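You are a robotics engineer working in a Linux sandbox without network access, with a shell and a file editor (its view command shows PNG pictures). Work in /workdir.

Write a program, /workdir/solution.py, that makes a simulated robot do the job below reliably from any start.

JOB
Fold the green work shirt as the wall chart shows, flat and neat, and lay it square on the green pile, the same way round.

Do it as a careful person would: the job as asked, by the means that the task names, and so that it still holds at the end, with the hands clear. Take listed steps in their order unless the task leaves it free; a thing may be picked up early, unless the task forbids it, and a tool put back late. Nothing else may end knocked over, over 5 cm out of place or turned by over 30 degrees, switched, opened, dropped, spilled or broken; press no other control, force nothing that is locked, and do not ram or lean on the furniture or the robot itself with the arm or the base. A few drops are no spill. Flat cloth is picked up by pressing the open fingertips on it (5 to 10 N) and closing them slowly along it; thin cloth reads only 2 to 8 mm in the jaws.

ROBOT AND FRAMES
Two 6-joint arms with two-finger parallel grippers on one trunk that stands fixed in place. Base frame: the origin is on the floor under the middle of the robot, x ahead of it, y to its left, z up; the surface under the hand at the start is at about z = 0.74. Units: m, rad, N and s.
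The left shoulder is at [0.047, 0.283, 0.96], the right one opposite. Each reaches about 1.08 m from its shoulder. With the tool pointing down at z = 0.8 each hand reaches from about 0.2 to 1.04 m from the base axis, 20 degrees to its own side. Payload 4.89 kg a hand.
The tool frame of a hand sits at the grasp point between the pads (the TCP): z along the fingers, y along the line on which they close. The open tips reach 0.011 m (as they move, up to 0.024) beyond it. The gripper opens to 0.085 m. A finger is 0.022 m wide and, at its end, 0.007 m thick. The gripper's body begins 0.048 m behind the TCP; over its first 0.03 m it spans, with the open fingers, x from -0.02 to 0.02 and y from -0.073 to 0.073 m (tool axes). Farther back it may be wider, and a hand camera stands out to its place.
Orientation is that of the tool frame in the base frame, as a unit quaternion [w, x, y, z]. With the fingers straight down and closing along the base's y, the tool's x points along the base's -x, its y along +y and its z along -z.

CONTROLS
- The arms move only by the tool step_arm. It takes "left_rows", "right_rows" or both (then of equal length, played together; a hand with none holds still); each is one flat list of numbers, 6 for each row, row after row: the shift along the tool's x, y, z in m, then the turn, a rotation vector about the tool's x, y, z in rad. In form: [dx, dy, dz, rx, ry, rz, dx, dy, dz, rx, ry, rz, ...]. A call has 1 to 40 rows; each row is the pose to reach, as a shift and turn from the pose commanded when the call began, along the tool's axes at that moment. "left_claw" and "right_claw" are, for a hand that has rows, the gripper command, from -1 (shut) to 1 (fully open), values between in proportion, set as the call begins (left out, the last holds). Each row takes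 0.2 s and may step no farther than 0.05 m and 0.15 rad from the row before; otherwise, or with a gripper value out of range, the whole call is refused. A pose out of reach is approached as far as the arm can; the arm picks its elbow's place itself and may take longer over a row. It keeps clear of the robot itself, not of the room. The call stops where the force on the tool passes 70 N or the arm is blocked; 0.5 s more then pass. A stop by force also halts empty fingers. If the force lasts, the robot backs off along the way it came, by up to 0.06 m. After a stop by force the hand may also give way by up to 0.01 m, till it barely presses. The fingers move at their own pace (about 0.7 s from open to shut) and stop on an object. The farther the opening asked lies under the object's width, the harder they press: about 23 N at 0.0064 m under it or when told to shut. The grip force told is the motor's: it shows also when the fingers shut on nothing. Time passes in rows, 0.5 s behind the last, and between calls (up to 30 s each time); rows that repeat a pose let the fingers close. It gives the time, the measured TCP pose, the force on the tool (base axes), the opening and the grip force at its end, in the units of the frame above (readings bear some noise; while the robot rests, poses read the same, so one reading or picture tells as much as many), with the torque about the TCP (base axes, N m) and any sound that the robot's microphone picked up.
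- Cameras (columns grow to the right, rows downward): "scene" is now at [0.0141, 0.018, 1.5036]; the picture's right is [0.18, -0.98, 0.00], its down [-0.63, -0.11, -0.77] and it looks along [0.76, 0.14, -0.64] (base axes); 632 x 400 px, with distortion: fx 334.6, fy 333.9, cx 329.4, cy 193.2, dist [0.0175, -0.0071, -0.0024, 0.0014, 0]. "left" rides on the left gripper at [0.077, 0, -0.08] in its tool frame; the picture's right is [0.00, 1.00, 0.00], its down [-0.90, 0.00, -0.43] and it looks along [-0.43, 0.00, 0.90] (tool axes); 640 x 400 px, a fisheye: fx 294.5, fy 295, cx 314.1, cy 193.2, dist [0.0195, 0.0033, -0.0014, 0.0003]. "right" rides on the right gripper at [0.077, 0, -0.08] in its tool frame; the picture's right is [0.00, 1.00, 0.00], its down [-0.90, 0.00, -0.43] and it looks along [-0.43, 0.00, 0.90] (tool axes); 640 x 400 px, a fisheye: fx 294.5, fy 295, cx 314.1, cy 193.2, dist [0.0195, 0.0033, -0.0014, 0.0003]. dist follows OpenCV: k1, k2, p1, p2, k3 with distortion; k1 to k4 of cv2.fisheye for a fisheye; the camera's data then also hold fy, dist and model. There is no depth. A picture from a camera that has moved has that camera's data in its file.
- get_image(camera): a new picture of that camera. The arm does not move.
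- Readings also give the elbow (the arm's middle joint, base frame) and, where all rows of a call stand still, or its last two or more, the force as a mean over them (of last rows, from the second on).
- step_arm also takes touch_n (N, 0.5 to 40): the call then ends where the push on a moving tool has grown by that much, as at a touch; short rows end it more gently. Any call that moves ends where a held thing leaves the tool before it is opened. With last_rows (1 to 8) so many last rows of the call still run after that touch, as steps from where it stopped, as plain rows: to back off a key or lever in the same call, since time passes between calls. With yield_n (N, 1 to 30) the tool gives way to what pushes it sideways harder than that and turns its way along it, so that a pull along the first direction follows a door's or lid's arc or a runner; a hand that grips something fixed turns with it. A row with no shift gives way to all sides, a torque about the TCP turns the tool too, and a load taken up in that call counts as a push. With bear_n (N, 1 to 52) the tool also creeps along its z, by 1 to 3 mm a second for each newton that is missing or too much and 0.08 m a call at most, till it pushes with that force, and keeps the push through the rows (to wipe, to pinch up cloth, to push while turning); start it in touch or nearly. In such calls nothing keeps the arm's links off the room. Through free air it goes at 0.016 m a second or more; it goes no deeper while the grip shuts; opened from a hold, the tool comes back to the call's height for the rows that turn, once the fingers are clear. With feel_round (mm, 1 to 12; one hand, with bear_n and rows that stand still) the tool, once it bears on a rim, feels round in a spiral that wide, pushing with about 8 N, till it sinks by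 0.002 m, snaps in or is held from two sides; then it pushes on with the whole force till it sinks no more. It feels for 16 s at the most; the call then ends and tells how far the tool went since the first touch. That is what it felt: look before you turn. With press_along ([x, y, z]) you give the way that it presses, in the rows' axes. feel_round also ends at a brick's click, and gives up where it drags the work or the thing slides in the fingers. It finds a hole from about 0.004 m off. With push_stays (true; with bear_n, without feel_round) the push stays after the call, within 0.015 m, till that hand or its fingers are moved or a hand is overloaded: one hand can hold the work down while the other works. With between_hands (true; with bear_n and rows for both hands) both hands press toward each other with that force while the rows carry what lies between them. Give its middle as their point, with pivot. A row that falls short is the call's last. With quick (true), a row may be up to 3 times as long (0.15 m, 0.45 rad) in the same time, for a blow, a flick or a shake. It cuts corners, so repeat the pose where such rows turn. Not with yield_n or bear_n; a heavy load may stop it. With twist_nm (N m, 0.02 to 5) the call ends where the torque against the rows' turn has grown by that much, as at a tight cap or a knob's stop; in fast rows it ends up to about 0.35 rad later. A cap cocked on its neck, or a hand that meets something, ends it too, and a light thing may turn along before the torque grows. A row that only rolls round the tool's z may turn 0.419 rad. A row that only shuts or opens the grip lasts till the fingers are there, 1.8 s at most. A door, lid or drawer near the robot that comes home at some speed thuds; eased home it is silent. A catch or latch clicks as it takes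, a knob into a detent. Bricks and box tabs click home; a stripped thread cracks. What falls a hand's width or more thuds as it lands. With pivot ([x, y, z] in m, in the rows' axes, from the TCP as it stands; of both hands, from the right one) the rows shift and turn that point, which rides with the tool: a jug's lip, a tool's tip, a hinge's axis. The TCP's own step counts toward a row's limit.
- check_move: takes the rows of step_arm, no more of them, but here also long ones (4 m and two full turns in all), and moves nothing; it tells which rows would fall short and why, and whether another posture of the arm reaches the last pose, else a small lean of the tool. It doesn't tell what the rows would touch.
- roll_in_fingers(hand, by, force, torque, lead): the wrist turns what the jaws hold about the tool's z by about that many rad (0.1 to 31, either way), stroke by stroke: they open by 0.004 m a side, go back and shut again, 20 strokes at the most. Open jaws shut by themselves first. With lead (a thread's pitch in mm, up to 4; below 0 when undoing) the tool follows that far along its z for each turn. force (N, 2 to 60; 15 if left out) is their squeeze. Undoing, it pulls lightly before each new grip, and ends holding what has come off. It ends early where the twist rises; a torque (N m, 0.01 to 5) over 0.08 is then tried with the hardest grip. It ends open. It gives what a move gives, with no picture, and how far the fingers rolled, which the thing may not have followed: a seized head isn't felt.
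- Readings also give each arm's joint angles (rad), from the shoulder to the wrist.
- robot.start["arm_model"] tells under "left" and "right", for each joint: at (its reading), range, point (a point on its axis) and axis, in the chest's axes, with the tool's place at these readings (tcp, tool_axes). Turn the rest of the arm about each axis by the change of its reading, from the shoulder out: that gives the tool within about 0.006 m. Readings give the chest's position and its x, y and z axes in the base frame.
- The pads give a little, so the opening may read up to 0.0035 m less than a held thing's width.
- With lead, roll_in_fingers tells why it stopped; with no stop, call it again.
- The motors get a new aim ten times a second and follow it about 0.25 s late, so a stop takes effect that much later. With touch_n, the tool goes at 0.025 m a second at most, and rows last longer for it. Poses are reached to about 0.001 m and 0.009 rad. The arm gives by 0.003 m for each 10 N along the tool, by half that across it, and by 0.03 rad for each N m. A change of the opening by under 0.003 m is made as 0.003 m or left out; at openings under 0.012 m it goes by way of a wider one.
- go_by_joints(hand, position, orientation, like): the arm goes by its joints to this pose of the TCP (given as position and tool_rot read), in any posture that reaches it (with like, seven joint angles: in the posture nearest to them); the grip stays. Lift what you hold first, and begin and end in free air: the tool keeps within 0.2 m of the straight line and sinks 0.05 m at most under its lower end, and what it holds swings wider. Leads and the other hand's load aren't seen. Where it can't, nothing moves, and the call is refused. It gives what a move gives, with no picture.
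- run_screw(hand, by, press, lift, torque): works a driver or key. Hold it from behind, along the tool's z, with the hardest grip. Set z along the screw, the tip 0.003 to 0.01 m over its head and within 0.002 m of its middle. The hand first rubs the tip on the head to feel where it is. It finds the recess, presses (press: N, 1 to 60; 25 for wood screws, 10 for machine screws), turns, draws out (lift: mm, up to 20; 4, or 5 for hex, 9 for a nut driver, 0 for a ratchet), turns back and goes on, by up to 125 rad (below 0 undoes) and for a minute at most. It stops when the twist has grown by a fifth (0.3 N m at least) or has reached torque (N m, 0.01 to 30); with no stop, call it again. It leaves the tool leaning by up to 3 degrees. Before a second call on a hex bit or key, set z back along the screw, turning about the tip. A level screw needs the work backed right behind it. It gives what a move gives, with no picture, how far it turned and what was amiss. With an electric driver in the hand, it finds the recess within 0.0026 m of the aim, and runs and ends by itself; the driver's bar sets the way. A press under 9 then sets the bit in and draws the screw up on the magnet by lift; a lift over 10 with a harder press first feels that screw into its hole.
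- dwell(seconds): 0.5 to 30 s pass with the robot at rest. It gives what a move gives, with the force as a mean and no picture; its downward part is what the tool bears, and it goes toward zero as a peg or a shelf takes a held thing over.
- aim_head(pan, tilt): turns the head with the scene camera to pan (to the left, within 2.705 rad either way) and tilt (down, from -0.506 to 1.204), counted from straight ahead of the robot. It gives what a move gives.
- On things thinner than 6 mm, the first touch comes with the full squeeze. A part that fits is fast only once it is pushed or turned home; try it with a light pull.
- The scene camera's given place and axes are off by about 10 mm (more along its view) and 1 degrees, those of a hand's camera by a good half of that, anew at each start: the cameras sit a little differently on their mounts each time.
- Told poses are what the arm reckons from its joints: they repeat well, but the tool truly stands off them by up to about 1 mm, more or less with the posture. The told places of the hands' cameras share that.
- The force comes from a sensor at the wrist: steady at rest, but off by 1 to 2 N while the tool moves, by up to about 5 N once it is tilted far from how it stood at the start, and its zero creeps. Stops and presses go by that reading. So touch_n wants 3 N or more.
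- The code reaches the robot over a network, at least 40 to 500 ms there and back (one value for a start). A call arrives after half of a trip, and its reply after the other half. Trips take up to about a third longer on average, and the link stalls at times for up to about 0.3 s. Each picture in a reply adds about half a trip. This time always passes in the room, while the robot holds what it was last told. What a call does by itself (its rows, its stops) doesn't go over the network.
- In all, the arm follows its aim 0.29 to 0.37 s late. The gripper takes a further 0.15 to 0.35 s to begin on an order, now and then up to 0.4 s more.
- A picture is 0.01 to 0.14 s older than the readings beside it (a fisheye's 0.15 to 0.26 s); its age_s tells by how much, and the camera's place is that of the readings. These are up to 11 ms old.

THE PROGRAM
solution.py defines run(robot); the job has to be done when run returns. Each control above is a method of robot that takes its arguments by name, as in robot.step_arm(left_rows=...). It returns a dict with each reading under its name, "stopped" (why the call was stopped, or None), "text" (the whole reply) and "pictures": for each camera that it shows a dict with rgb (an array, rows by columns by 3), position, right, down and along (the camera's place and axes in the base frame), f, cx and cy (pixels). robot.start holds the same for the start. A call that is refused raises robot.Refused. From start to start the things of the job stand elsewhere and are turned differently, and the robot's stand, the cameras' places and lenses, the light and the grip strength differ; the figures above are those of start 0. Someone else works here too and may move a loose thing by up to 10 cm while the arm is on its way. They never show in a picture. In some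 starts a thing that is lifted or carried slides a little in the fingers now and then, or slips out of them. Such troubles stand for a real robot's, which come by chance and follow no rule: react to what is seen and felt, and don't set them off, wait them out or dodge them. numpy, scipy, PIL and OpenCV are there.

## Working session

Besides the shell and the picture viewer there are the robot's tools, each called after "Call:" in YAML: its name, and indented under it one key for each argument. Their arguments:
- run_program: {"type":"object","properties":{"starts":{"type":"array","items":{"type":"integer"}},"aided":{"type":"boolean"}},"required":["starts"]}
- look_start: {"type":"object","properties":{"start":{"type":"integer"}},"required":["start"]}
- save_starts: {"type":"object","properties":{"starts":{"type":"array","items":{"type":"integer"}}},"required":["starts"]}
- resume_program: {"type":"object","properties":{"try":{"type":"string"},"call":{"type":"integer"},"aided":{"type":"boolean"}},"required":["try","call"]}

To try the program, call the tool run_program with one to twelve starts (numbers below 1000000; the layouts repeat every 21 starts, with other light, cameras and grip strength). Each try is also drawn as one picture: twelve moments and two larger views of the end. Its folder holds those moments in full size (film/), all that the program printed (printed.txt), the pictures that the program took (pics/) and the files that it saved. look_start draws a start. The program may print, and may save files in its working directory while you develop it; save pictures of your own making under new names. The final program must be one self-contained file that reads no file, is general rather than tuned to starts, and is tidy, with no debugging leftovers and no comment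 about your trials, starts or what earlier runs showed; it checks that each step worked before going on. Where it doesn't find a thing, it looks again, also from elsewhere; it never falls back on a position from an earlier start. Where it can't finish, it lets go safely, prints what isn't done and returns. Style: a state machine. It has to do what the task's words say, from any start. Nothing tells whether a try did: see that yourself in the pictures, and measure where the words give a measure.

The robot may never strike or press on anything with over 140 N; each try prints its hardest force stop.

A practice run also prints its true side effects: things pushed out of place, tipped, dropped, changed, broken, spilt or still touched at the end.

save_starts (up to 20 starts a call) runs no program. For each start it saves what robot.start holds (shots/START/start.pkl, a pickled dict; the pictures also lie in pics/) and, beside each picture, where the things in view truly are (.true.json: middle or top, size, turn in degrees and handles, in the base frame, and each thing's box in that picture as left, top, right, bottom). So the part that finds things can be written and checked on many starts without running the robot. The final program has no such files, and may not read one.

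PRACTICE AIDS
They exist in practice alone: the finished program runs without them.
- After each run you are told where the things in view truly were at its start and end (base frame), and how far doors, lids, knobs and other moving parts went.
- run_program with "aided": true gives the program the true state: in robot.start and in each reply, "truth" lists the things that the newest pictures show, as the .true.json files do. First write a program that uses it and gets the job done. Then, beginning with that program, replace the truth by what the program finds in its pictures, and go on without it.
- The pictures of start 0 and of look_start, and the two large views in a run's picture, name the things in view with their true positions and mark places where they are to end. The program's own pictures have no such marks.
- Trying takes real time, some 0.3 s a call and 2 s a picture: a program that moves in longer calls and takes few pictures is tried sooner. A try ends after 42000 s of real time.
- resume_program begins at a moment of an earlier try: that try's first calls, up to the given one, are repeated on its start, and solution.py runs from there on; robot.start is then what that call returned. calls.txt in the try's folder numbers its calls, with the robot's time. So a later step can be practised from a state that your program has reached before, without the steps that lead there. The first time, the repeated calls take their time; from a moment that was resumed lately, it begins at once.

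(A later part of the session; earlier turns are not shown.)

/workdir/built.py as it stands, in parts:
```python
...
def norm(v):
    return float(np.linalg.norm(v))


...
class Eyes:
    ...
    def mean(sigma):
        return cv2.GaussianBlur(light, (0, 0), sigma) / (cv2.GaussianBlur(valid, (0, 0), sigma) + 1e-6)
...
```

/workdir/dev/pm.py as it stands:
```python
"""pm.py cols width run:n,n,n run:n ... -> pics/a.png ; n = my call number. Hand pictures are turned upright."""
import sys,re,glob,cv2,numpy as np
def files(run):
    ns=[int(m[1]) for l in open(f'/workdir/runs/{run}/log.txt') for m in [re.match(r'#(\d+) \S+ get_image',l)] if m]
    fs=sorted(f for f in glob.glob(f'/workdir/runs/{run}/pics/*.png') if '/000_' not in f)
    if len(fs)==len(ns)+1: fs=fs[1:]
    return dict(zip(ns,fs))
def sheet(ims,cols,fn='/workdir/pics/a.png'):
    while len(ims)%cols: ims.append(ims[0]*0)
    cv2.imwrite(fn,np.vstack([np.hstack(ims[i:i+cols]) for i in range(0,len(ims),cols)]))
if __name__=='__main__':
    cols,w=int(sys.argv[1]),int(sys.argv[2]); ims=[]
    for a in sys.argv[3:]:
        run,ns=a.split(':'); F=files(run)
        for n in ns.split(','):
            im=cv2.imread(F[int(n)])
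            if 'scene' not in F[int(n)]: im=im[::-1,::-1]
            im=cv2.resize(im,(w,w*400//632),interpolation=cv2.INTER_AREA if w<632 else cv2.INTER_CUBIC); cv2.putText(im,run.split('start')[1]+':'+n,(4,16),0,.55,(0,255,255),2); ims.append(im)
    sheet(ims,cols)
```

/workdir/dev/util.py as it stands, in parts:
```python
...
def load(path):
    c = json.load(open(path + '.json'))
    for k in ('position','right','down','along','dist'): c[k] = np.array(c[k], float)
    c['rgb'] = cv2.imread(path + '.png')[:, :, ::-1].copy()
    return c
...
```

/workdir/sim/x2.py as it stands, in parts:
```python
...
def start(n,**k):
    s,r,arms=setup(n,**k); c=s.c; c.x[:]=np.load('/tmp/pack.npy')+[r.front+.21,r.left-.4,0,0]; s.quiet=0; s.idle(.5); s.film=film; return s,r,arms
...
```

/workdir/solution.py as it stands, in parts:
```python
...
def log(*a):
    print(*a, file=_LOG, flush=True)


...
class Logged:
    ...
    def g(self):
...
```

```bash
cd /workdir/dev && cat > f3.py <<'E'
"""f3.py prefix: truth in the pile's frame from turn_over on, call by call"""
import sys,re,glob,numpy as np
for run in sys.argv[1:]:
  for d in sorted(glob.glob(f'/workdir/runs/{run}*')):
    S=[eval(l,{"array":lambda x:("__arr__",x)}) for l in open(d+'/states.txt')]
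    S=[s for s in S if s[1]=='turn_over']
    if not S: continue
    n,_,job,room=S[-1]; p=room[2]['pile'][2]
    a=p['angle']; A=np.array([[np.cos(a),np.sin(a)],[-np.sin(a),np.cos(a)]]); c=np.array(p['middle'][1]); k=0; print(d.split('/')[-1]); last=None
    for l in open(d+'/log.txt'):
        m=re.match(r'#(\d+) (\S+) (\S+) rows=(\d+) (\{.*\})',l)
        if m: k,st,what,arg=int(m[1]),m[2],m[3],m[5]; H=''
        if k<=n+1: continue
        if st in('check','return_pile'): break
        s=l.strip()
        m=re.match(r'(left|right) (\[.*?\]) F (\[.*?\]) w (\S+)',s)
        if m: q=np.array(eval(m[2])); H+=' %s %s z%.3f F%s w%s'%(m[1][0],((q[:2]-c)@A.T).round(3),q[2]-.779,np.r_[A@np.array(eval(m[3]))[:2],eval(m[3])[2]].round(1),m[4])
        if s.startswith("T {'name': 'green work") and what=='step_arm':
            T=eval(s[2:]); C=(np.array(T['corners'])[:,:2]-c)@A.T; C=C[np.lexsort((C[:,1],C[:,0]>0))]; O=(np.array(T['own_corners'])[:,:2]-c)@A.T
            print('  ',k,st[:6],'fold',C[:2,0].round(3),'sh',C[2:,0].round(3),'neck',((np.array(T['neck'][:2])-c)@A.T).round(3),'z%.3f'%(T['neck'][2]-.779),'hem',O[:2,0].round(3),'mid %.3f'%((np.array(T['centre'][:2])-c)@A[0]),'top %.3f'%(T['top_z']-.779),H)
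E
python f3.py 018_start46 018_start59 018_start58 018_start62| cut -c1-260
```

```text
018_start46
   83 turn_o fold [-0.233 -0.277] sh [-0.009  0.02 ] neck [-0.109  0.235] z-0.037 hem [-0.161 -0.037] mid -0.131 top -0.004  l [-0.216  0.249] z-0.016 F[-0.8  0.4  5.5] w0.0624 r [0.01  0.279] z-0.017 F[-0.5 -1.4  5.8] w0.0624
   84 turn_o fold [-0.242 -0.262] sh [-0.     0.039] neck [-0.107  0.244] z-0.025 hem [-0.162 -0.033] mid -0.125 top -0.002  l [-0.215  0.249] z-0.009 F[-0.5  1.6  8.4] w0.0072 r [0.011 0.279] z-0.008 F[-1.1  1.5  7.6] w0.008
   85 turn_o fold [-0.25  -0.196] sh [-0.27 -0.23] neck [-0.263  0.008] z0.324 hem [-0.259 -0.242] mid -0.242 top 0.342  l [-0.249  0.115] z0.341 F[-0.3 -0.7 -0.8] w0.0068 r [-0.241 -0.118] z0.341 F[ 0.3  1.  -0.9] w0.0076
   87 turn_o fold [-0.176 -0.179] sh [0.116 0.104] neck [0.084 0.012] z0.042 hem [0.1   0.105] mid -0.036 top 0.072  l [0.1   0.126] z0.052 F[-1.  -0.9 -0.1] w0.0068 r [ 0.109 -0.106] z0.051 F[-0.4  2.3  0.4] w0.0076
   89 draw_c fold [-0.176 -0.18 ] sh [0.143 0.15 ] neck [0.133 0.01 ] z0.020 hem [0.126 0.126] mid -0.035 top 0.050  l [-0.1    0.287] z0.404 F[-0.6 -0.3 -0.3] w0.0448 r [0.001 0.   ] z0.404 F[ 0.4 -0.5  0.4] w0.0448
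   93 draw_c fold [-0.176 -0.18 ] sh [0.143 0.15 ] neck [0.134 0.01 ] z0.007 hem [0.126 0.126] mid -0.034 top 0.038  r [0.127 0.009] z0.020 F[-0.3 -0.4  5.8] w0.0712
   94 draw_c fold [-0.176 -0.174] sh [0.144 0.153] neck [0.151 0.005] z0.006 hem [0.137 0.127] mid -0.030 top 0.041  r [ 0.159 -0.   ] z0.019 F[-2.2  0.2  3.6] w0.0708
   96 smooth fold [-0.175 -0.174] sh [0.143 0.153] neck [0.147 0.005] z0.008 hem [0.134 0.125] mid -0.031 top 0.037  l [-0.03  0.11] z0.035 F[-0.4 -0.3  0.9] w0.0448 r [-0.029 -0.109] z0.034 F[ 0.6 -0.5  2.1] w0.0452
   97 smooth fold [-0.175 -0.174] sh [0.143 0.153] neck [0.147 0.005] z0.008 hem [0.134 0.125] mid -0.031 top 0.037  l [-0.03  0.11] z0.033 F[-0.  -0.5  1.9] w0.0448 r [-0.029 -0.109] z0.032 F[ 0.6 -0.4  4. ] w0.0452
   98 smooth fold [-0.175 -0.176] sh [0.143 0.153] neck [0.146 0.005] z0.008 hem [0.134 0.125] mid -0.031 top 0.036  l [-0.095  0.118] z0.034 F[0.5 0.3 1.4] w0.0448 r [-0.096 -0.117] z0.034 F[ 0.7 -0.2  1.8] w0.0452
   99 smooth fold [-0.175 -0.175] sh [0.143 0.153] neck [0.146 0.005] z0.008 hem [0.133 0.125] mid -0.031 top 0.035  l [-0.095  0.118] z0.032 F[0.2 0.4 3.7] w0.0448 r [-0.096 -0.117] z0.032 F[ 0.6 -0.1  4.3] w0.0452
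   100 smooth fold [-0.177 -0.176] sh [0.143 0.153] neck [0.146 0.005] z0.008 hem [0.133 0.125] mid -0.031 top 0.033  l [-0.121  0.091] z0.035 F[0.8 1.3 1.8] w0.0448 r [-0.12  -0.094] z0.035 F[1.  0.5 2. ] w0.0452
   101 smooth fold [-0.177 -0.176] sh [0.143 0.153] neck [0.146 0.005] z0.008 hem [0.133 0.125] mid -0.031 top 0.032  l [-0.121  0.091] z0.033 F[0.7 1.3 3.9] w0.0448 r [-0.12  -0.093] z0.032 F[0.4 0.8 4.3] w0.0452
   102 smooth fold [-0.177 -0.179] sh [0.143 0.153] neck [0.146 0.005] z0.008 hem [0.133 0.125] mid -0.031 top 0.035  l [-0.125  0.117] z0.033 F[0.2 0.3 1.5] w0.0448 r [-0.125 -0.118] z0.035 F[ 0.8 -0.1  1.9] w0.0452
   103 smooth fold [-0.177 -0.179] sh [0.143 0.153] neck [0.146 0.005] z0.008 hem [0.133 0.125] mid -0.031 top 0.035  l [-0.125  0.117] z0.032 F[-0.7  0.5  3.9] w0.0448 r [-0.125 -0.118] z0.033 F[ 0.4 -0.6  2.2] w0.0452
018_start59
   73 turn_o fold [-0.079 -0.041] sh [0.199 0.221] neck [0.055 0.287] z-0.026 hem [0.003 0.13 ] mid 0.075 top 0.007  l [-0.053  0.322] z-0.005 F[2.3 2.  8.8] w0.0095 r [0.172 0.294] z-0.006 F[0.4 2.  9. ] w0.0079
   74 turn_o fold [-0.256 -0.168] sh [-0.198 -0.257] neck [-0.267  0.001] z0.328 hem [-0.271 -0.257] mid -0.241 top 0.358  l [-0.25   0.125] z0.335 F[-0.2 -5.1 -1.9] w0.0085 r [-0.241 -0.104] z0.334 F[-0.5  4.2  1.1] w0.0072
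   76 turn_o fold [-0.154 -0.166] sh [0.11  0.107] neck [0.085 0.001] z0.045 hem [0.086 0.099] mid -0.033 top 0.068  l [0.103 0.124] z0.052 F[-1.6 -3.9 -0.1] w0.0085 r [ 0.11  -0.111] z0.049 F[-2.1  2.7  1.9] w0.0072
   78 draw_c fold [-0.156 -0.167] sh [0.132 0.15 ] neck [0.121 0.006] z0.030 hem [0.147 0.121] mid -0.032 top 0.051  l [-0.003  0.305] z0.405 F[0.2 0.3 0.5] w0.0452 r [ 0.002 -0.001] z0.404 F[ 0.2 -0.   0. ] w0.0452
   82 draw_c fold [-0.156 -0.167] sh [0.133 0.15 ] neck [0.125 0.004] z0.018 hem [0.147 0.121] mid -0.031 top 0.051  r [0.123 0.005] z0.021 F[-1.4  0.1  6.4] w0.0707
   83 draw_c fold [-0.151 -0.157] sh [0.135 0.151] neck [ 0.154 -0.   ] z0.006 hem [0.158 0.128] mid -0.025 top 0.054  r [ 0.159 -0.001] z0.019 F[-2.5  1.   3.1] w0.0704
   85 smooth fold [-0.152 -0.155] sh [0.135 0.15 ] neck [0.145 0.   ] z0.008 hem [0.156 0.125] mid -0.026 top 0.045  l [-0.03   0.113] z0.036 F[ 0.7 -1.   2.6] w0.0455 r [-0.03  -0.107] z0.034 F[0.3 0.5 4.3] w0.0455
   86 smooth fold [-0.152 -0.155] sh [0.135 0.15 ] neck [0.145 0.   ] z0.008 hem [0.156 0.125] mid -0.026 top 0.045  l [-0.03   0.113] z0.034 F[ 0.5 -1.3  3.6] w0.0455 r [-0.029 -0.107] z0.033 F[0.1 0.8 5.4] w0.0455
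   87 smooth fold [-0.156 -0.154] sh [0.134 0.15 ] neck [0.141 0.002] z0.004 hem [0.155 0.125] mid -0.027 top 0.038  l [-0.095  0.135] z0.028 F[-0.4 -2.2  3.4] w0.0455 r [-0.095 -0.116] z0.034 F[-0.3  0.6  4.9] w0.0455
   88 smooth fold [-0.156 -0.153] sh [0.134 0.15 ] neck [0.141 0.002] z0.004 hem [0.155 0.124] mid -0.027 top 0.039  l [-0.095  0.134] z0.028 F[-0.1 -0.3  6.1] w0.0455 r [-0.095 -0.116] z0.033 F[0.5 0.2 6.1] w0.0461
   89 smooth fold [-0.156 -0.154] sh [0.135 0.151] neck [0.14  0.002] z0.004 hem [0.155 0.125] mid -0.028 top 0.036  l [-0.119  0.109] z0.028 F[ 0.7 -1.7 14.5] w0.0452 r [-0.12 -0.09] z0.036 F[ 1.1 -0.4  7.1] w0.0455
   90 smooth fold [-0.156 -0.154] sh [0.135 0.151] neck [0.14  0.002] z0.004 hem [0.155 0.125] mid -0.028 top 0.036  l [-0.119  0.109] z0.028 F[ 1.3 -1.6 14.4] w0.0452 r [-0.12 -0.09] z0.036 F[ 1.1 -0.9  7.4] w0.0455
   91 smooth fold [-0.154 -0.158] sh [0.135 0.151] neck [0.139 0.002] z0.004 hem [0.155 0.124] mid -0.028 top 0.037  l [-0.126  0.136] z0.028 F[-1.  -3.   1.7] w0.0445 r [-0.126 -0.115] z0.039 F[0.5 0.8 0.8] w0.0452
   92 smooth fold [-0.154 -0.158] sh [0.135 0.151] neck [0.139 0.002] z0.004 hem [0.155 0.124] mid -0.028 top 0.037  l [-0.118  0.136] z0.030 F[ 2.5 -3.  12.1] w0.0452 r [-0.125 -0.115] z0.036 F[-0.7  0.5  2.7] w0.0452
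   93 smooth fold [-0.153 -0.158] sh [0.135 0.151] neck [0.139 0.002] z0.004 hem [0.155 0.124] mid -0.028 top 0.037  l [-0.118  0.135] z0.030 F[ 3.3 -0.6 12.1] w0.0455 r [-0.124 -0.115] z0.035 F[-0.2  0.4  4.3] w0.0452
018_start58
   90 turn_o fold [-0.107 -0.047] sh [0.161 0.203] neck [0.003 0.256] z-0.037 hem [-0.016  0.102] mid 0.055 top -0.002  l [-0.084  0.295] z-0.016 F[0.2 0.8 6.4] w0.0629 r [0.134 0.259] z-0.016 F[-0.6 -0.6  6.4] w0.0629
   91 turn_o fold [-0.112 -0.05 ] sh [0.163 0.201] neck [0.004 0.262] z-0.031 hem [-0.027  0.111] mid 0.053 top 0.006  l [-0.084  0.293] z-0.007 F[ 0.9 -0.8  6.8] w0.0073 r [0.136 0.258] z-0.006 F[0.5 1.6 9.4] w0.0099
   92 turn_o fold [-0.269 -0.189] sh [-0.276 -0.245] neck [-0.268  0.022] z0.316 hem [-0.281 -0.27 ] mid -0.243 top 0.353  l [-0.255  0.12 ] z0.339 F[ 0.2 -1.7 -1. ] w0.0052 r [-0.256 -0.111] z0.339 F[ 0.4  1.9 -0.4] w0.0083
   94 turn_o fold [-0.173 -0.192] sh [0.118 0.103] neck [0.081 0.021] z0.040 hem [0.081 0.088] mid -0.041 top 0.073  l [0.099 0.121] z0.050 F[-0.8 -1.6 -0.2] w0.0052 r [ 0.106 -0.111] z0.048 F[ 0.9  1.1 -1.9] w0.0083
   96 draw_c fold [-0.173 -0.193] sh [0.136 0.133] neck [0.118 0.016] z0.008 hem [0.145 0.13 ] mid -0.040 top 0.039  l [0.008 0.304] z0.403 F[ 0.5  0.6 -0.4] w0.0452 r [ 0.002 -0.   ] z0.404 F[ 0.5  0.2 -0.3] w0.0452
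   100 draw_c fold [-0.173 -0.193] sh [0.136 0.133] neck [0.118 0.016] z0.008 hem [0.139 0.13 ] mid -0.040 top 0.039  r [0.112 0.018] z0.020 F[-0.6  0.2  7.5] w0.0715
   101 draw_c fold [-0.156 -0.156] sh [0.146 0.167] neck [0.157 0.002] z0.008 hem [0.18  0.152] mid -0.015 top 0.039  r [ 0.158 -0.001] z0.021 F[-4.8  1.4  5.9] w0.0712
   103 smooth fold [-0.156 -0.156] sh [0.146 0.167] neck [0.153 0.003] z0.007 hem [0.177 0.15 ] mid -0.015 top 0.036  l [-0.031  0.11 ] z0.036 F[ 0.6 -0.4  2.5] w0.0455 r [-0.029 -0.111] z0.034 F[-0.  -0.1  1.6] w0.0452
   104 smooth fold [-0.155 -0.155] sh [0.146 0.167] neck [0.152 0.003] z0.007 hem [0.177 0.15 ] mid -0.015 top 0.036  l [-0.03  0.11] z0.034 F[-0.  -0.1  2.8] w0.0455 r [-0.029 -0.111] z0.032 F[-0.2 -0.2  4. ] w0.0452
   105 smooth fold [-0.153 -0.158] sh [0.146 0.167] neck [0.152 0.003] z0.007 hem [0.177 0.149] mid -0.015 top 0.034  l [-0.095  0.119] z0.034 F[0.6 0.1 1.4] w0.0455 r [-0.095 -0.117] z0.034 F[-0.3 -0.3  1.5] w0.0452
   106 smooth fold [-0.153 -0.157] sh [0.146 0.167] neck [0.151 0.003] z0.007 hem [0.177 0.149] mid -0.015 top 0.033  l [-0.095  0.119] z0.032 F[ 0.2 -0.6  2.8] w0.0455 r [-0.095 -0.117] z0.032 F[0.  0.8 3.9] w0.0452
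   107 smooth fold [-0.165 -0.162] sh [0.146 0.167] neck [0.151 0.003] z0.007 hem [0.177 0.149] mid -0.016 top 0.033  l [-0.12  0.09] z0.034 F[0.9 0.3 1.5] w0.0455 r [-0.12  -0.091] z0.034 F[-0.6 -0.1  2.4] w0.0452
   108 smooth fold [-0.165 -0.162] sh [0.146 0.167] neck [0.151 0.003] z0.007 hem [0.177 0.149] mid -0.016 top 0.033  l [-0.12  0.09] z0.032 F[ 0.8 -0.1  4. ] w0.0455 r [-0.12  -0.091] z0.033 F[-0.5 -0.8  4.5] w0.0452
   109 smooth fold [-0.165 -0.163] sh [0.146 0.167] neck [0.151 0.003] z0.007 hem [0.177 0.149] mid -0.016 top 0.032  l [-0.125  0.119] z0.035 F[ 0.5 -0.1  1. ] w0.0452 r [-0.125 -0.118] z0.034 F[-0.6  0.5  2.3] w0.0452
   110 smooth fold [-0.165 -0.165] sh [0.146 0.167] neck [0.151 0.003] z0.007 hem [0.177 0.149] mid -0.016 top 0.032  l [-0.125  0.119] z0.031 F[ 0.5 -0.2  3.7] w0.0455 r [-0.125 -0.118] z0.032 F[-0.6  0.7  4.9] w0.0452
018_start62
   89 turn_o fold [-0.137 -0.057] sh [0.132 0.205] neck [0.008 0.259] z-0.037 hem [-0.051  0.093] mid 0.040 top -0.003  l [-0.094  0.311] z-0.016 F[-0.5  0.9  7.5] w0.0632 r [0.132 0.258] z-0.017 F[-2.   0.2  7.9] w0.0629
   90 turn_o fold [-0.138 -0.06 ] sh [0.155 0.202] neck [0.012 0.263] z-0.022 hem [-0.048  0.09 ] mid 0.036 top 0.001  l [-0.094  0.311] z-0.006 F[0.5 1.5 6.7] w0.0082 r [0.133 0.257] z-0.009 F[-0.8  1.   7.1] w0.0085
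   91 turn_o fold [-0.254 -0.168] sh [-0.208 -0.27 ] neck [-0.269  0.006] z0.333 hem [-0.25  -0.251] mid -0.234 top 0.347  l [-0.249  0.126] z0.341 F[ 0.5 -2.2 -0.5] w0.0075 r [-0.25  -0.117] z0.343 F[-0.1  1.6 -0.5] w0.0071
   93 turn_o fold [-0.176 -0.182] sh [0.11  0.108] neck [0.087 0.005] z0.055 hem [0.103 0.105] mid -0.034 top 0.069  l [0.103 0.125] z0.054 F[ 0.5 -2.7  1.3] w0.0075 r [ 0.111 -0.119] z0.051 F[-3.1  0.1  0. ] w0.0065
   95 draw_c fold [-0.177 -0.183] sh [0.133 0.137] neck [0.131 0.009] z0.008 hem [0.134 0.124] mid -0.033 top 0.040  l [0.009 0.303] z0.404 F[-0.1  0.1  0.9] w0.0456 r [ 0.001 -0.001] z0.404 F[0.  0.2 0.1] w0.0456
   99 draw_c fold [-0.177 -0.183] sh [0.134 0.137] neck [0.132 0.008] z0.008 hem [0.134 0.125] mid -0.033 top 0.039  r [0.128 0.001] z0.021 F[-0.2  0.4  1.4] w0.0707
   100 draw_c fold [-0.177 -0.183] sh [0.134 0.137] neck [0.132 0.008] z0.007 hem [0.134 0.124] mid -0.033 top 0.039  r [0.128 0.001] z0.020 F[-1.   0.8  5.1] w0.0707
   101 draw_c fold [-0.172 -0.181] sh [0.135 0.137] neck [0.156 0.008] z0.002 hem [0.137 0.128] mid -0.030 top 0.039  r [ 0.159 -0.001] z0.019 F[-2.5 -0.2  4. ] w0.0707
   103 smooth fold [-0.173 -0.182] sh [0.133 0.137] neck [0.149 0.006] z0.006 hem [0.135 0.124] mid -0.031 top 0.038  l [-0.03   0.111] z0.038 F[ 0.1 -0.1  1.4] w0.0456 r [-0.03 -0.11] z0.037 F[0.3 0.5 1.2] w0.0449
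   104 smooth fold [-0.173 -0.182] sh [0.133 0.137] neck [0.149 0.006] z0.006 hem [0.135 0.124] mid -0.031 top 0.038  l [-0.03   0.111] z0.035 F[ 0.1 -0.4  2.4] w0.0456 r [-0.03 -0.11] z0.034 F[-0.1  0.4  2.2] w0.0449
   105 smooth fold [-0.172 -0.182] sh [0.133 0.137] neck [0.149 0.006] z0.006 hem [0.135 0.124] mid -0.031 top 0.038  l [-0.095  0.12 ] z0.036 F[ 0.1 -0.3  1.1] w0.0456 r [-0.095 -0.118] z0.037 F[-0.5  0.4  1.3] w0.0449
   106 smooth fold [-0.172 -0.183] sh [0.133 0.137] neck [0.149 0.006] z0.006 hem [0.135 0.124] mid -0.031 top 0.038  l [-0.095  0.12 ] z0.034 F[ 0.4 -0.8  3.1] w0.0456 r [-0.095 -0.117] z0.035 F[-0.4  0.3  2.2] w0.0449
   107 smooth fold [-0.171 -0.183] sh [0.133 0.137] neck [0.149 0.006] z0.006 hem [0.135 0.124] mid -0.031 top 0.037  l [-0.12   0.092] z0.036 F[ 0.6 -0.3  1.2] w0.0456 r [-0.12  -0.093] z0.037 F[0.1 0.4 1.7] w0.0449
   108 smooth fold [-0.171 -0.183] sh [0.133 0.137] neck [0.149 0.006] z0.006 hem [0.135 0.124] mid -0.031 top 0.037  l [-0.12   0.092] z0.034 F[-0.1 -0.8  2.5] w0.0456 r [-0.12  -0.093] z0.035 F[-0.4 -0.   2. ] w0.0449
   109 smooth fold [-0.174 -0.183] sh [0.133 0.137] neck [0.149 0.006] z0.006 hem [0.135 0.124] mid -0.031 top 0.038  l [-0.125  0.122] z0.036 F[ 0.  -0.8  1. ] w0.0456 r [-0.125 -0.118] z0.036 F[-0.2 -0.1  1.2] w0.0449
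   110 smooth fold [-0.174 -0.183] sh [0.133 0.137] neck [0.149 0.006] z0.006 hem [0.135 0.124] mid -0.031 top 0.038  l [-0.125  0.122] z0.033 F[ 0.7 -0.8  3.7] w0.0459 r [-0.125 -0.117] z0.034 F[-0.3 -0.1  2.2] w0.0449
```

```bash
cd /workdir/dev && cat > h3.py <<'E'
"""h3.py prefix: the hem fold in numbers (along the shirt, from the hem's place before)"""
import sys,re,glob,numpy as np
for run in sys.argv[1:]:
  for d in sorted(glob.glob(f'/workdir/runs/{run}*')):
    L=open(d+'/log.txt').read().split('\n'); rec=[]; st=None; var=L[[i for i,l in enumerate(L) if l.startswith('variant')][0]] if any(l.startswith('variant') for l in L) else ''
    for l in L:
        m=re.match(r'#(\d+) (\S+) (\S+) rows=(\d+) (\{.*\})',l)
        if m: rec.append(dict(k=int(m[1]),st=m[2],what=m[3],arg=m[5],T=rec[-1]['T'] if rec else None))
        s=l.strip(); m=re.match(r'(left|right) (\[.*?\]) F (\[.*?\]) w (\S+)',s)
        if m: rec[-1][m[1]]=np.array(eval(m[2])); rec[-1][m[1]+'F']=np.array(eval(m[3])); rec[-1][m[1]+'w']=float(m[4])
        if s.startswith("T {'name': 'green work"): rec[-1]['T']=eval(s[2:])
    H=[i for i,r in enumerate(rec) if r['st']=='fold_hem_up' and r['what']=='step_arm']
    if len(H)<4: continue
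    a,b,c=rec[H[0]],rec[H[-1]],next(r for r in rec[H[-1]+1:] if r['what']=='step_arm'); g=next(rec[i] for i in H if 'bear_n' in rec[i]['arg'] and 'claw' in rec[i]['arg'])
    hem=np.array(a['T']['own_corners'])[:2,:2].mean(0); up=np.array(a['T']['neck'][:2])-hem; up/=np.linalg.norm(up); f=lambda p:float((np.array(p)[...,:2]-hem).reshape(-1,2).mean(0)@up)
    S=[eval(l,{"array":lambda x:("__arr__",x)}) for l in open(d+'/states.txt')]; j=next(s for s in S if s[1]=='measure_packet')[2][2]
    drag=np.linalg.norm(np.array(j['shirt_at'][1])-np.array(j['packet'][2]['middle'][1]))
    fold=lambda T:np.sort((np.array(T['corners'])[:,:2]-hem)@up)[:2].mean()
    print(d.split('/')[-1],'drag %.3f'%drag,'neck0 %.3f grip %.3f w %.4f %.4f'%(f(a['T']['neck']),f([g['left'],g['right']]),g['leftw'],g['rightw']),
      '| end: hand %.3f neck %.3f hem %.3f fold %.3f'%(f([b['left'],b['right']]),f(b['T']['neck']),f(b['T']['own_corners'][:2]),fold(b['T'])),
      '| after: neck %.3f hem %.3f fold %.3f top %.3f'%(f(c['T']['neck']),f(c['T']['own_corners'][:2]),fold(c['T']),c['T']['top_z']-.74),'drawn-drag %.3f'%(f(a['T']['neck'])-f(c['T']['neck'])-drag),'short %.3f'%(f(c['T']['neck'])-f(c['T']['own_corners'][:2])),var[8:])
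E
python h3.py 018 017
```

```text
018_start46 drag 0.145 neck0 0.641 grip 0.019 w 0.0060 0.0064 | end: hand 0.434 neck 0.487 hem 0.428 fold 0.159 | after: neck 0.520 hem 0.511 fold 0.198 top 0.038 drawn-drag -0.024 short 0.009 None
018_start48 drag 0.264 neck0 0.634 grip 0.026 w 0.0049 0.0061 | end: hand 0.326 neck 0.368 hem 0.319 fold 0.044 | after: neck 0.368 hem 0.358 fold 0.045 top 0.042 drawn-drag 0.003 short 0.010 None
018_start49 drag 0.151 neck0 0.646 grip 0.025 w 0.0081 0.0063 | end: hand 0.433 neck 0.493 hem 0.417 fold 0.165 | after: neck 0.509 hem 0.490 fold 0.188 top 0.042 drawn-drag -0.015 short 0.020 None
018_start54 drag 0.313 neck0 0.638 grip 0.020 w 0.0059 0.0053 | end: hand 0.269 neck 0.320 hem 0.240 fold -0.008 | after: neck 0.320 hem 0.311 fold -0.009 top 0.039 drawn-drag 0.006 short 0.009 None
018_start58 drag 0.195 neck0 0.660 grip 0.022 w 0.0044 0.0073 | end: hand 0.391 neck 0.432 hem 0.382 fold 0.113 | after: neck 0.471 hem 0.479 fold 0.160 top 0.048 drawn-drag -0.006 short -0.008 None
018_start59 drag 0.110 neck0 0.662 grip 0.023 w 0.0052 0.0049 | end: hand 0.475 neck 0.528 hem 0.462 fold 0.200 | after: neck 0.528 hem 0.518 fold 0.201 top 0.046 drawn-drag 0.024 short 0.010 None
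018_start61 drag 0.250 neck0 0.662 grip 0.021 w 0.0040 0.0044 | end: hand 0.334 neck 0.381 hem 0.313 fold 0.055 | after: neck 0.384 hem 0.371 fold 0.059 top 0.049 drawn-drag 0.029 short 0.013 None
018_start62 drag 0.179 neck0 0.654 grip 0.020 w 0.0048 0.0065 | end: hand 0.400 neck 0.450 hem 0.406 fold 0.120 | after: neck 0.500 hem 0.487 fold 0.174 top 0.039 drawn-drag -0.025 short 0.012 NoneTraceback (most recent call last):
  File "/workdir/dev/h3.py", line 17, in <module>
    drag=np.linalg.norm(np.array(j['shirt_at'][1])-np.array(j['packet'][2]['middle'][1]))
                                                            ~~~~~~~~~~~^^^
TypeError: 'NoneType' object is not subscriptable
```

```bash
cd /workdir/dev && grep -h "^variant" ../runs/017*/log.txt | cut -c1-80; python - <<'E'
import pickle
for n in (0,21,42,1,22): print(n,pickle.load(open(f'/workdir/shots/{n}/start.pkl','rb'))['left_position'],pickle.load(open(f'/workdir/shots/{n}/start.pkl','rb'))['right_position'])
E
cat > b3.py <<'E'
"""b3.py prefix: the shoulder pinch against the true hem"""
import sys,re,numpy as np,glob
arr=lambda o:np.array(o[1])
for run in sys.argv[1:]:
  for d in sorted(glob.glob(f'/workdir/runs/{run}*')):
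    S=[s for s in (eval(l,{"array":lambda x:("__arr__",x)}) for l in open(d+'/states.txt')) if s[1]=='turn_over']
    if not S: continue
    n,name,job,room=S[-1]; j=job[2]; p=j['packet'][2]; mid,al,ac=arr(p['middle']),arr(p['along']),arr(p['across']); fold=mid-al*p['length']/2
    rec=[]
    for l in open(d+'/log.txt'):
        m=re.match(r'#(\d+) (\S+) (\S+) rows=(\d+) (\{.*\})',l)
        if m: rec.append(dict(k=int(m[1]),st=m[2],what=m[3],arg=m[5],T=rec[-1]['T'] if rec else None))
        s=l.strip(); m=re.match(r'(left|right) (\[.*?\]) F (\[.*?\]) w (\S+)',s)
        if m: rec[-1][m[1]]=np.array(eval(m[2])); rec[-1][m[1]+'F']=np.array(eval(m[3])); rec[-1][m[1]+'w']=float(m[4])
        if s.startswith("T {'name': 'green work"): rec[-1]['T']=eval(s[2:])
    T0=[r for r in rec if r['k']<=n][-1]['T']; R=[r for r in rec if r['k']>n and r['st']=='turn_over' and r['what']=='step_arm']
    i=next((i for i,r in enumerate(R) if 'bear_n' in r['arg'] and 'claw' in r['arg']),None)
    if i is None or i+1>=len(R): continue
    own=np.array(T0['own_corners'])[:2,:2]; own=own[np.argsort((own-mid)@ac)]; hem=(own-fold)@al
    rear=np.array([(R[i-1][h][:2]-fold)@al-R[i-1][h+'w']/2 for h in('left','right')])
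    up=R[i+1]['T']; oc=np.array(up['own_corners'])[:2,2]
    print(d.split('/')[-1],'P',np.round([(arr(v)-fold)@al for v in j['shoulders'].values()],3),'hem',hem.round(3),'rear',rear.round(3),'overlap',(hem-rear).round(3),'open',R[i-1]['leftw'],'shut',R[i]['leftw'],R[i]['rightw'],'lifted',R[i+1]['leftw'],R[i+1]['rightw'],'hem below neck',(up['neck'][2]-oc).round(3))
E
python b3.py 017 018
```

```text
variant None
variant None
variant None
variant None
variant None
variant None
variant None
variant None
variant None
variant None
variant None
variant None
0 [0.5057, 0.2424, 1.04] [0.5267, -0.1915, 1.1123]
21 [0.6838, 0.3488, 1.0758] [0.5554, -0.2078, 1.06]
42 [0.5601, 0.3518, 1.026] [0.5729, -0.1531, 1.0884]
1 [0.5604, -0.0133, 1.0438] [0.496, -0.5586, 1.0851]
22 [0.5567, 0.0623, 1.082] [0.4461, -0.4752, 1.1118]
017_start22 P [0.357 0.348] hem [0.315 0.314] rear [0.293 0.285] overlap [0.022 0.029] open 0.068 shut 0.0059 0.0076 lifted 0.0056 0.0068 hem below neck [-0.005  0.003]
017_start23 P [0.349 0.337] hem [0.308 0.296] rear [0.297 0.284] overlap [0.011 0.012] open 0.0569 shut 0.0059 0.0043 lifted 0.0031 0.0039 hem below neck [0.328 0.025]
017_start30 P [0.339 0.352] hem [0.323 0.262] rear [0.286 0.3  ] overlap [ 0.037 -0.038] open 0.0562 shut 0.007 0.0035 lifted 0.0055 0.0031 hem below neck [-0.008  0.329]
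017_start32 P [0.357 0.352] hem [0.303 0.308] rear [0.289 0.285] overlap [0.014 0.023] open 0.0725 shut 0.006 0.0064 lifted 0.0053 0.0055 hem below neck [0.265 0.002]
017_start34 P [0.352 0.352] hem [0.308 0.316] rear [0.291 0.289] overlap [0.018 0.026] open 0.0665 shut 0.004 0.008 lifted 0.0035 0.0075 hem below neck [0.164 0.007]
017_start35 P [0.35  0.352] hem [0.318 0.315] rear [0.29  0.292] overlap [0.028 0.023] open 0.0648 shut 0.006 0.0072 lifted 0.0048 0.0069 hem below neck [-0.006  0.005]
018_start46 P [0.34  0.344] hem [0.328 0.321] rear [0.282 0.285] overlap [0.046 0.036] open 0.0624 shut 0.0072 0.008 lifted 0.0068 0.0076 hem below neck [-0.014 -0.013]
018_start48 P [0.345 0.343] hem [0.328 0.325] rear [0.287 0.284] overlap [0.041 0.041] open 0.0623 shut 0.0065 0.0084 lifted 0.0046 0.0076 hem below neck [-0.018 -0.01 ]
018_start49 P [0.351 0.34 ] hem [0.325 0.307] rear [0.29 0.28] overlap [0.035 0.028] open 0.0657 shut 0.0075 0.0087 lifted 0.0072 0.0075 hem below neck [-0.026 -0.01 ]
018_start54 P [0.346 0.333] hem [0.332 0.328] rear [0.288 0.275] overlap [0.044 0.054] open 0.0625 shut 0.0059 0.0084 lifted 0.0055 0.0073 hem below neck [-0.028 -0.007]
018_start58 P [0.339 0.33 ] hem [0.338 0.323] rear [0.281 0.272] overlap [0.057 0.051] open 0.0629 shut 0.0073 0.0099 lifted 0.0052 0.0083 hem below neck [-0.028 -0.008]
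018_start59 P [0.34  0.335] hem [0.336 0.324] rear [0.282 0.277] overlap [0.054 0.047] open 0.0625 shut 0.0095 0.0079 lifted 0.0085 0.0072 hem below neck [-0.021  0.005]
018_start61 P [0.333 0.34 ] hem [0.328 0.321] rear [0.276 0.282] overlap [0.052 0.039] open 0.0627 shut 0.0092 0.0079 lifted 0.0073 0.0077 hem below neck [-0.021 -0.008]
018_start62 P [0.335 0.342] hem [0.319 0.321] rear [0.276 0.285] overlap [0.043 0.035] open 0.0632 shut 0.0082 0.0085 lifted 0.0075 0.0071 hem below neck [-0.012 -0.006]
```

```bash
cd /workdir/dev && python stage.py 018 fold_hem_up all "dict(cols=3,hx=.22,hy=.39,k=680)" | cut -c1-220 && cp ../pics/a.png ../pics/b.png && python stage.py 018 measure_packet all "dict(cols=4,hx=.22,hy=.28,k=680,h=.015)" >/dev/null
```

```text
46 [61, 62] own [[0.453, 0.341, 0.01], [0.535, 0.323, 0.02], [0.426, -0.189, 0.027], [0.524, -0.207, 0.006]] neck [0.492, -0.309, 0.781]
48 [61, 62] own [[0.492, 0.292, 0.01], [0.597, 0.272, 0.022], [0.472, -0.245, 0.029], [0.579, -0.25, 0.012]] neck [0.523, -0.352, 0.778]
49 [61, 62] own [[0.469, 0.336, 0.002], [0.539, 0.311, 0.019], [0.46, -0.207, 0.037], [0.534, -0.215, 0.017]] neck [0.484, -0.322, 0.781]
54 [61, 62] own [[0.463, 0.145, 0.014], [0.563, 0.123, 0.009], [0.46, -0.394, 0.031], [0.565, -0.405, 0.009]] neck [0.491, -0.504, 0.784]
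58 [60, 61] own [[0.507, 0.29, 0.007], [0.582, 0.264, 0.019], [0.503, -0.26, 0.029], [0.607, -0.256, 0.01]] neck [0.525, -0.383, 0.742]
59 [60, 61] own [[0.47, 0.34, 0.007], [0.533, 0.324, 0.016], [0.454, -0.203, 0.028], [0.562, -0.21, 0.005]] neck [0.499, -0.33, 0.75]
61 [61, 62] own [[0.456, 0.294, 0.004], [0.556, 0.276, 0.012], [0.491, -0.25, 0.03], [0.561, -0.252, 0.013]] neck [0.526, -0.377, 0.742]
62 [60, 61] own [[0.472, 0.285, 0.017], [0.545, 0.279, 0.023], [0.418, -0.238, 0.024], [0.534, -0.265, 0.008]] neck [0.509, -0.372, 0.742]
```

View /workdir/pics/b.png

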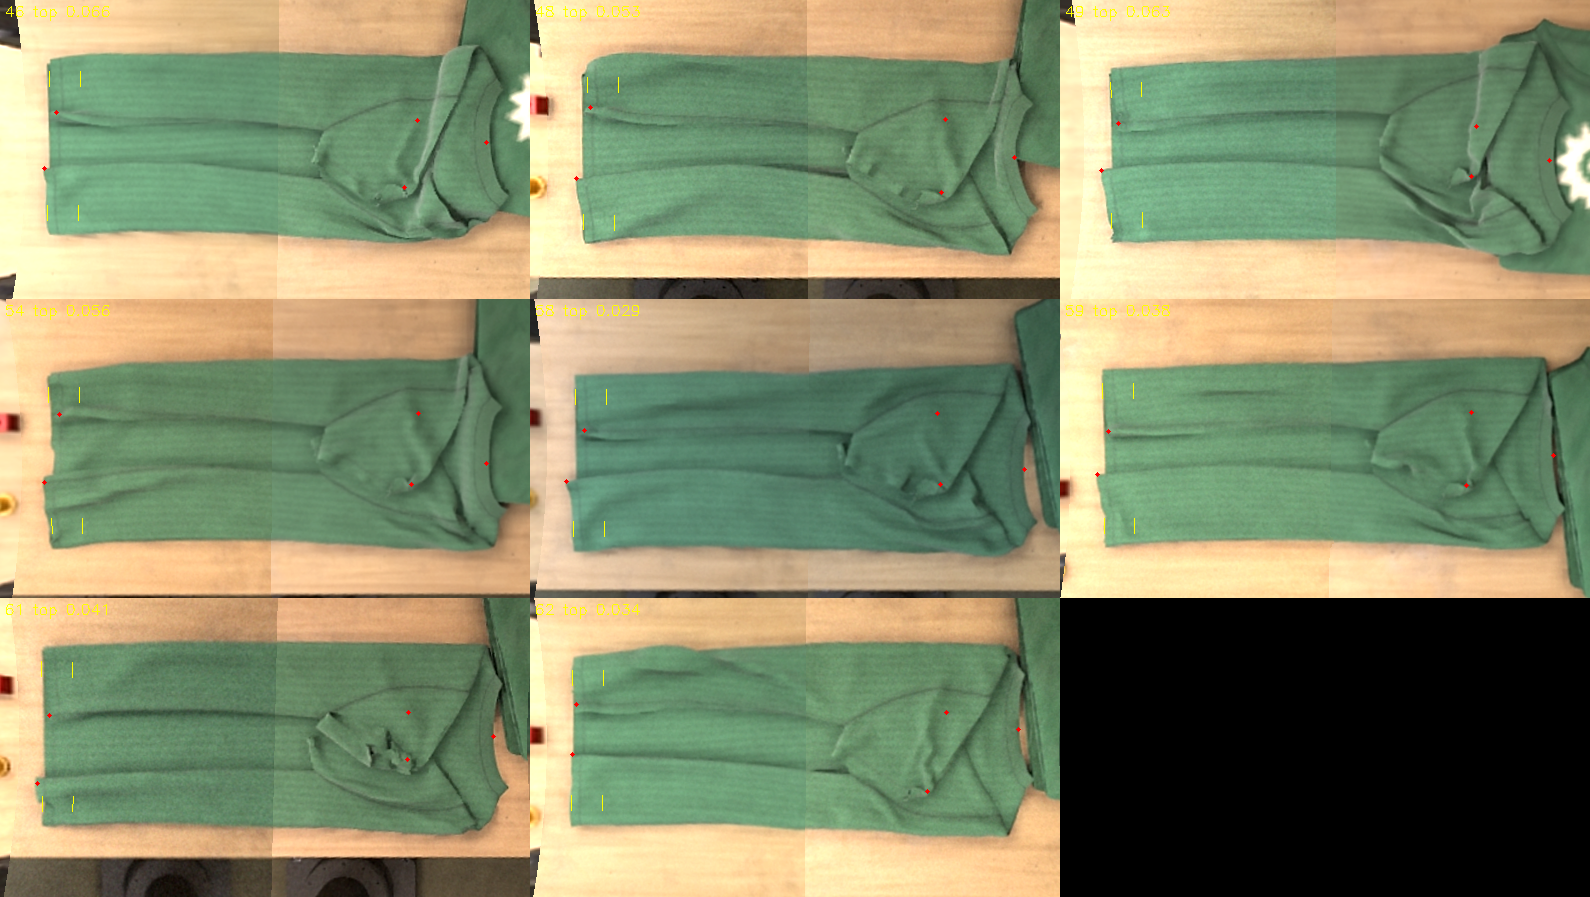

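View /workdir/pics/a.png

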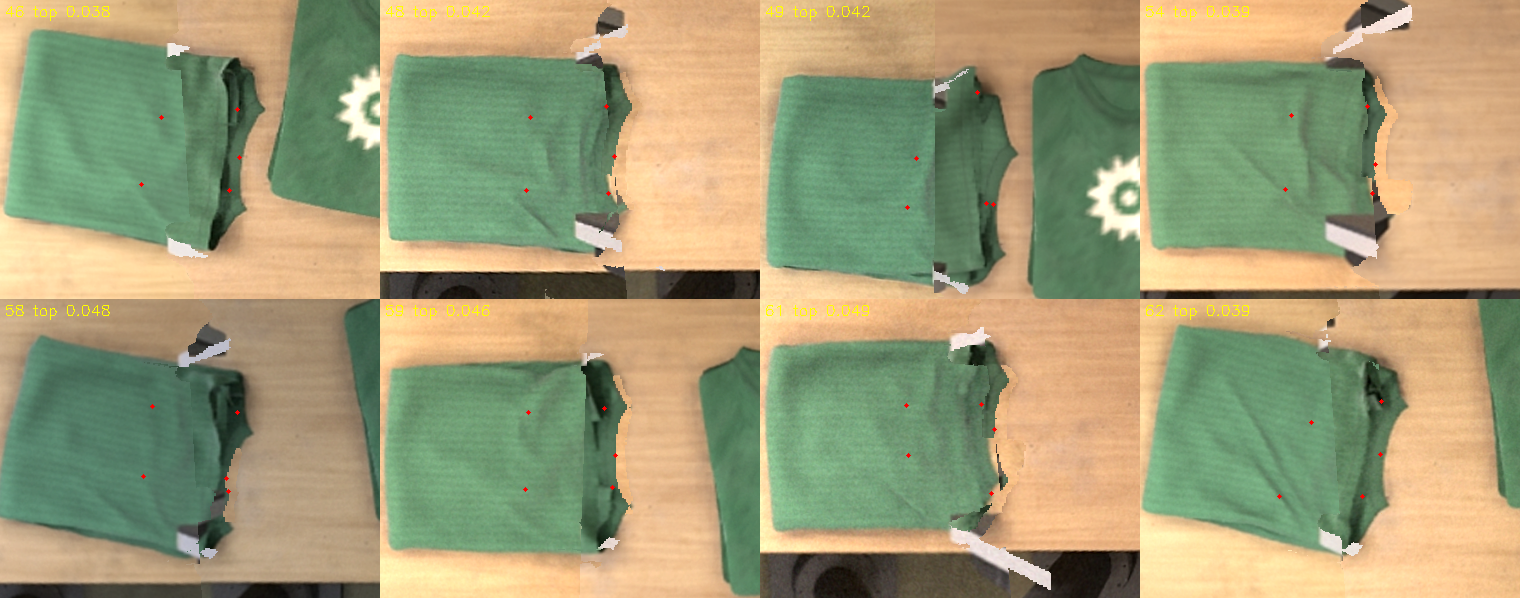

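```bash
cd /workdir/dev && cat rv.py fin.py | head -120
```

```text
"""Helpers to look at a real run with the program's own vision."""
import sys,re,ast,glob,json; sys.path.insert(0,'/workdir/dev')
from util import load,save
from pm import files,sheet
exec(open('/workdir/built.py').read())
class Run:
    def __init__(s,run):
        s.run=run; s.F=files(run); d=f'/workdir/runs/{run}'; s.M={c:np.zeros(6) for c in('left','right','scene')}
        s.first={c:View(c,load(f'{d}/pics/000_{c}'),s.M[c]) for c in s.M}
        s.T={}; s.pinch={}; s.state={}; s.cam={}; n=0; s.piles=[]; s.pos={}
        for l in open(d+'/log.txt'):
            m=re.match(r'#(\d+) (\S+)',l)
            if m:
                n=int(m[1]); s.state[n]=m[2]
                if n-1 in s.T: s.T[n]=s.T[n-1]
            if l.startswith('     T'):
                t=ast.literal_eval(l[7:])
                if 'own_corners' in t: s.T[n]=t
                else: s.piles.append(t)
            if l.startswith('     pinch'): s.pinch[n+1]=ast.literal_eval(l[11:])
        V=[s.first[h] for h in HANDS]+[s.view(k) for k in sorted(s.F)[:4]]
        calibrate(V,s.M); r=s.room=Room(); find_room(V,r); r.pile=find_pile(V,cells((r.front,r.wall),(r.back,.3))); find_clutter(V,r); s.V=V
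    def view(s,n):
        c=s.F[n][:-4].split('_')[-1]; return View(c,load(s.F[n][:-4]),s.M[c],s.first[c].wood)
    def pics(s,state): return [n for n in sorted(s.F) if s.state[n]==state]
class Top:
    """Top view (x up, y left) of one picture around a place."""
    def __init__(s,v,mid,half,h=.004,px=400,gain=1.):
        s.mid,s.half,s.px=vec(*mid[:2]),half,px; s.k=px/(2*half); t=(px/2-np.arange(px))/s.k
        g=np.stack(np.meshgrid(s.mid[0]+t,s.mid[1]+t,indexing='ij'),-1).astype('f4'); u,w=v.pixels(np.dstack([g,np.full((px,px),TABLE+h,'f4')]))
        s.im=np.ascontiguousarray(np.clip(cv2.remap(v.picture['rgb'],u,w,cv2.INTER_CUBIC)*gain,0,255).astype('u1')[...,::-1])
    def p(s,q): return (int(round(s.px/2-(q[1]-s.mid[1])*s.k)),int(round(s.px/2-(q[0]-s.mid[0])*s.k)))
    def dot(s,q,c=(0,0,255),r=3): cv2.circle(s.im,s.p(q),r,c,-1)
    def line(s,a,b,c=(0,255,255)): cv2.line(s.im,s.p(a),s.p(b),c,1)
    def grip(s,pos,yaw,op=.045):
        for g in(-1,1): m=vec(*pos[:2])+g*left_of(heading(yaw))*op/2; s.line(m-.011*heading(yaw),m+.011*heading(yaw))
    def text(s,t): cv2.putText(s.im,t,(4,16),0,.5,(0,255,255),1)
"""fin.py run,run,... : the close-ups of the check, in the pile's frame, with the pile's outline."""
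from stage import *
def frozen(run,name,k=-1):
    rs=[r for r in (eval(l,{"array":lambda x:("__arr__",x)}) for l in open(f'/workdir/runs/{run}/states.txt')) if r[1]==name]
    return rs[k] if rs else None
def thaw(o):
    if isinstance(o,tuple) and o and o[0]=='__obj__':
        x=globals()[o[1]].__new__(globals()[o[1]]); x.__dict__.update({k:thaw(v) for k,v in o[2].items()}); return x
    if isinstance(o,tuple) and o and o[0]=='__arr__': return np.array(o[1])
    if type(o) is dict: return {k:thaw(v) for k,v in o.items()}
    return o
class Light:
    """A run read from its states.txt (also a resumed one)."""
    def __init__(s,run,name='check',k=-1):
        s.run=run; s.F=files(run); s.n,_,job,room=frozen(run,name,k); s.job,s.room=thaw(job),thaw(room)
        s.T={}; s.state={}; s.pinch={}; n=0
        for l in open(f'/workdir/runs/{run}/log.txt'):
            m=re.match(r'#(\d+) (\S+)',l)
            if m:
                n=int(m[1]); s.state[n]=m[2]
                if n-1 in s.T: s.T[n]=s.T[n-1]
            if l.startswith('     T') and 'own_corners' in l: s.T[n]=ast.literal_eval(l[7:])
            if l.startswith('     pinch'): s.pinch[n+1]=eval(l[11:])
    def view(s,n):
        c=s.F[n][:-4].split('_')[-1]; return View(c,load(s.F[n][:-4]),s.job.eyes.mounts[c],np.array(s.job.eyes.first[c].wood))
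def framed(v,box,h,k=1000,hx=.25,hy=.22):
    px,py=int(2*hx*k),int(2*hy*k); a,b=np.meshgrid((px/2-np.arange(px))/k,(py/2-np.arange(py))/k,indexing='ij')
    g=(box.middle+a[...,None]*box.along+b[...,None]*box.across).astype('f4'); u,w=v.pixels(np.dstack([g,np.full((px,py),TABLE+h,'f4')]))
    im=np.ascontiguousarray(np.clip(cv2.remap(v.picture['rgb'],u,w,cv2.INTER_CUBIC)*(185/np.exp(v.wood[2])),0,255).astype('u1')[...,::-1])
    p=lambda a,b:(int(round(py/2-b*k)),int(round(px/2-a*k)))
    return im,p
if __name__=='__main__':
    ims=[]; o=dict(name='check',k=-1,h=.05,which=(-2,-1),cols=4); o.update(eval(sys.argv[2]) if len(sys.argv)>2 else {})
    for run in sys.argv[1].split(','):
        if not frozen(run,o['name'],o['k']): continue
        R=Light(run,o['name'],o['k']); pile=R.room.pile; ns=[n for n in looks(R,o['name'],o['k'])]; T=R.T.get(ns[-1])
        for i in o['which']:
            im,p=framed(R.view(ns[i]),pile,o['h'])
            for a in(-1,1):
                for b in(-1,1): cv2.line(im,p(a*.18,b*.143),p(a*.15,b*.143),(0,255,255),1); cv2.line(im,p(a*.18,b*.143),p(a*.18,b*.113),(0,255,255),1)
            if T:
                for q in T['own_corners']+[T['neck']]: cv2.circle(im,p(*pile.local(vec(*q[:2]))),2,(0,0,255),-1)
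            cv2.putText(im,f"{run} #{ns[i]} top {T['top_z']-.779:.3f}" if T else run,(4,14),0,.5,(0,255,255),1); ims.append(im)
        if T: print(run,ns,'own',[[*np.round(pile.local(vec(*q[:2])),3).tolist(),round(q[2]-.779,3)] for q in T['own_corners']+[T['neck']]],'corners',np.round(pile.local(np.array(T['corners'])[:,:2]),3).tolist())
    sheet(ims,o['cols'])
```

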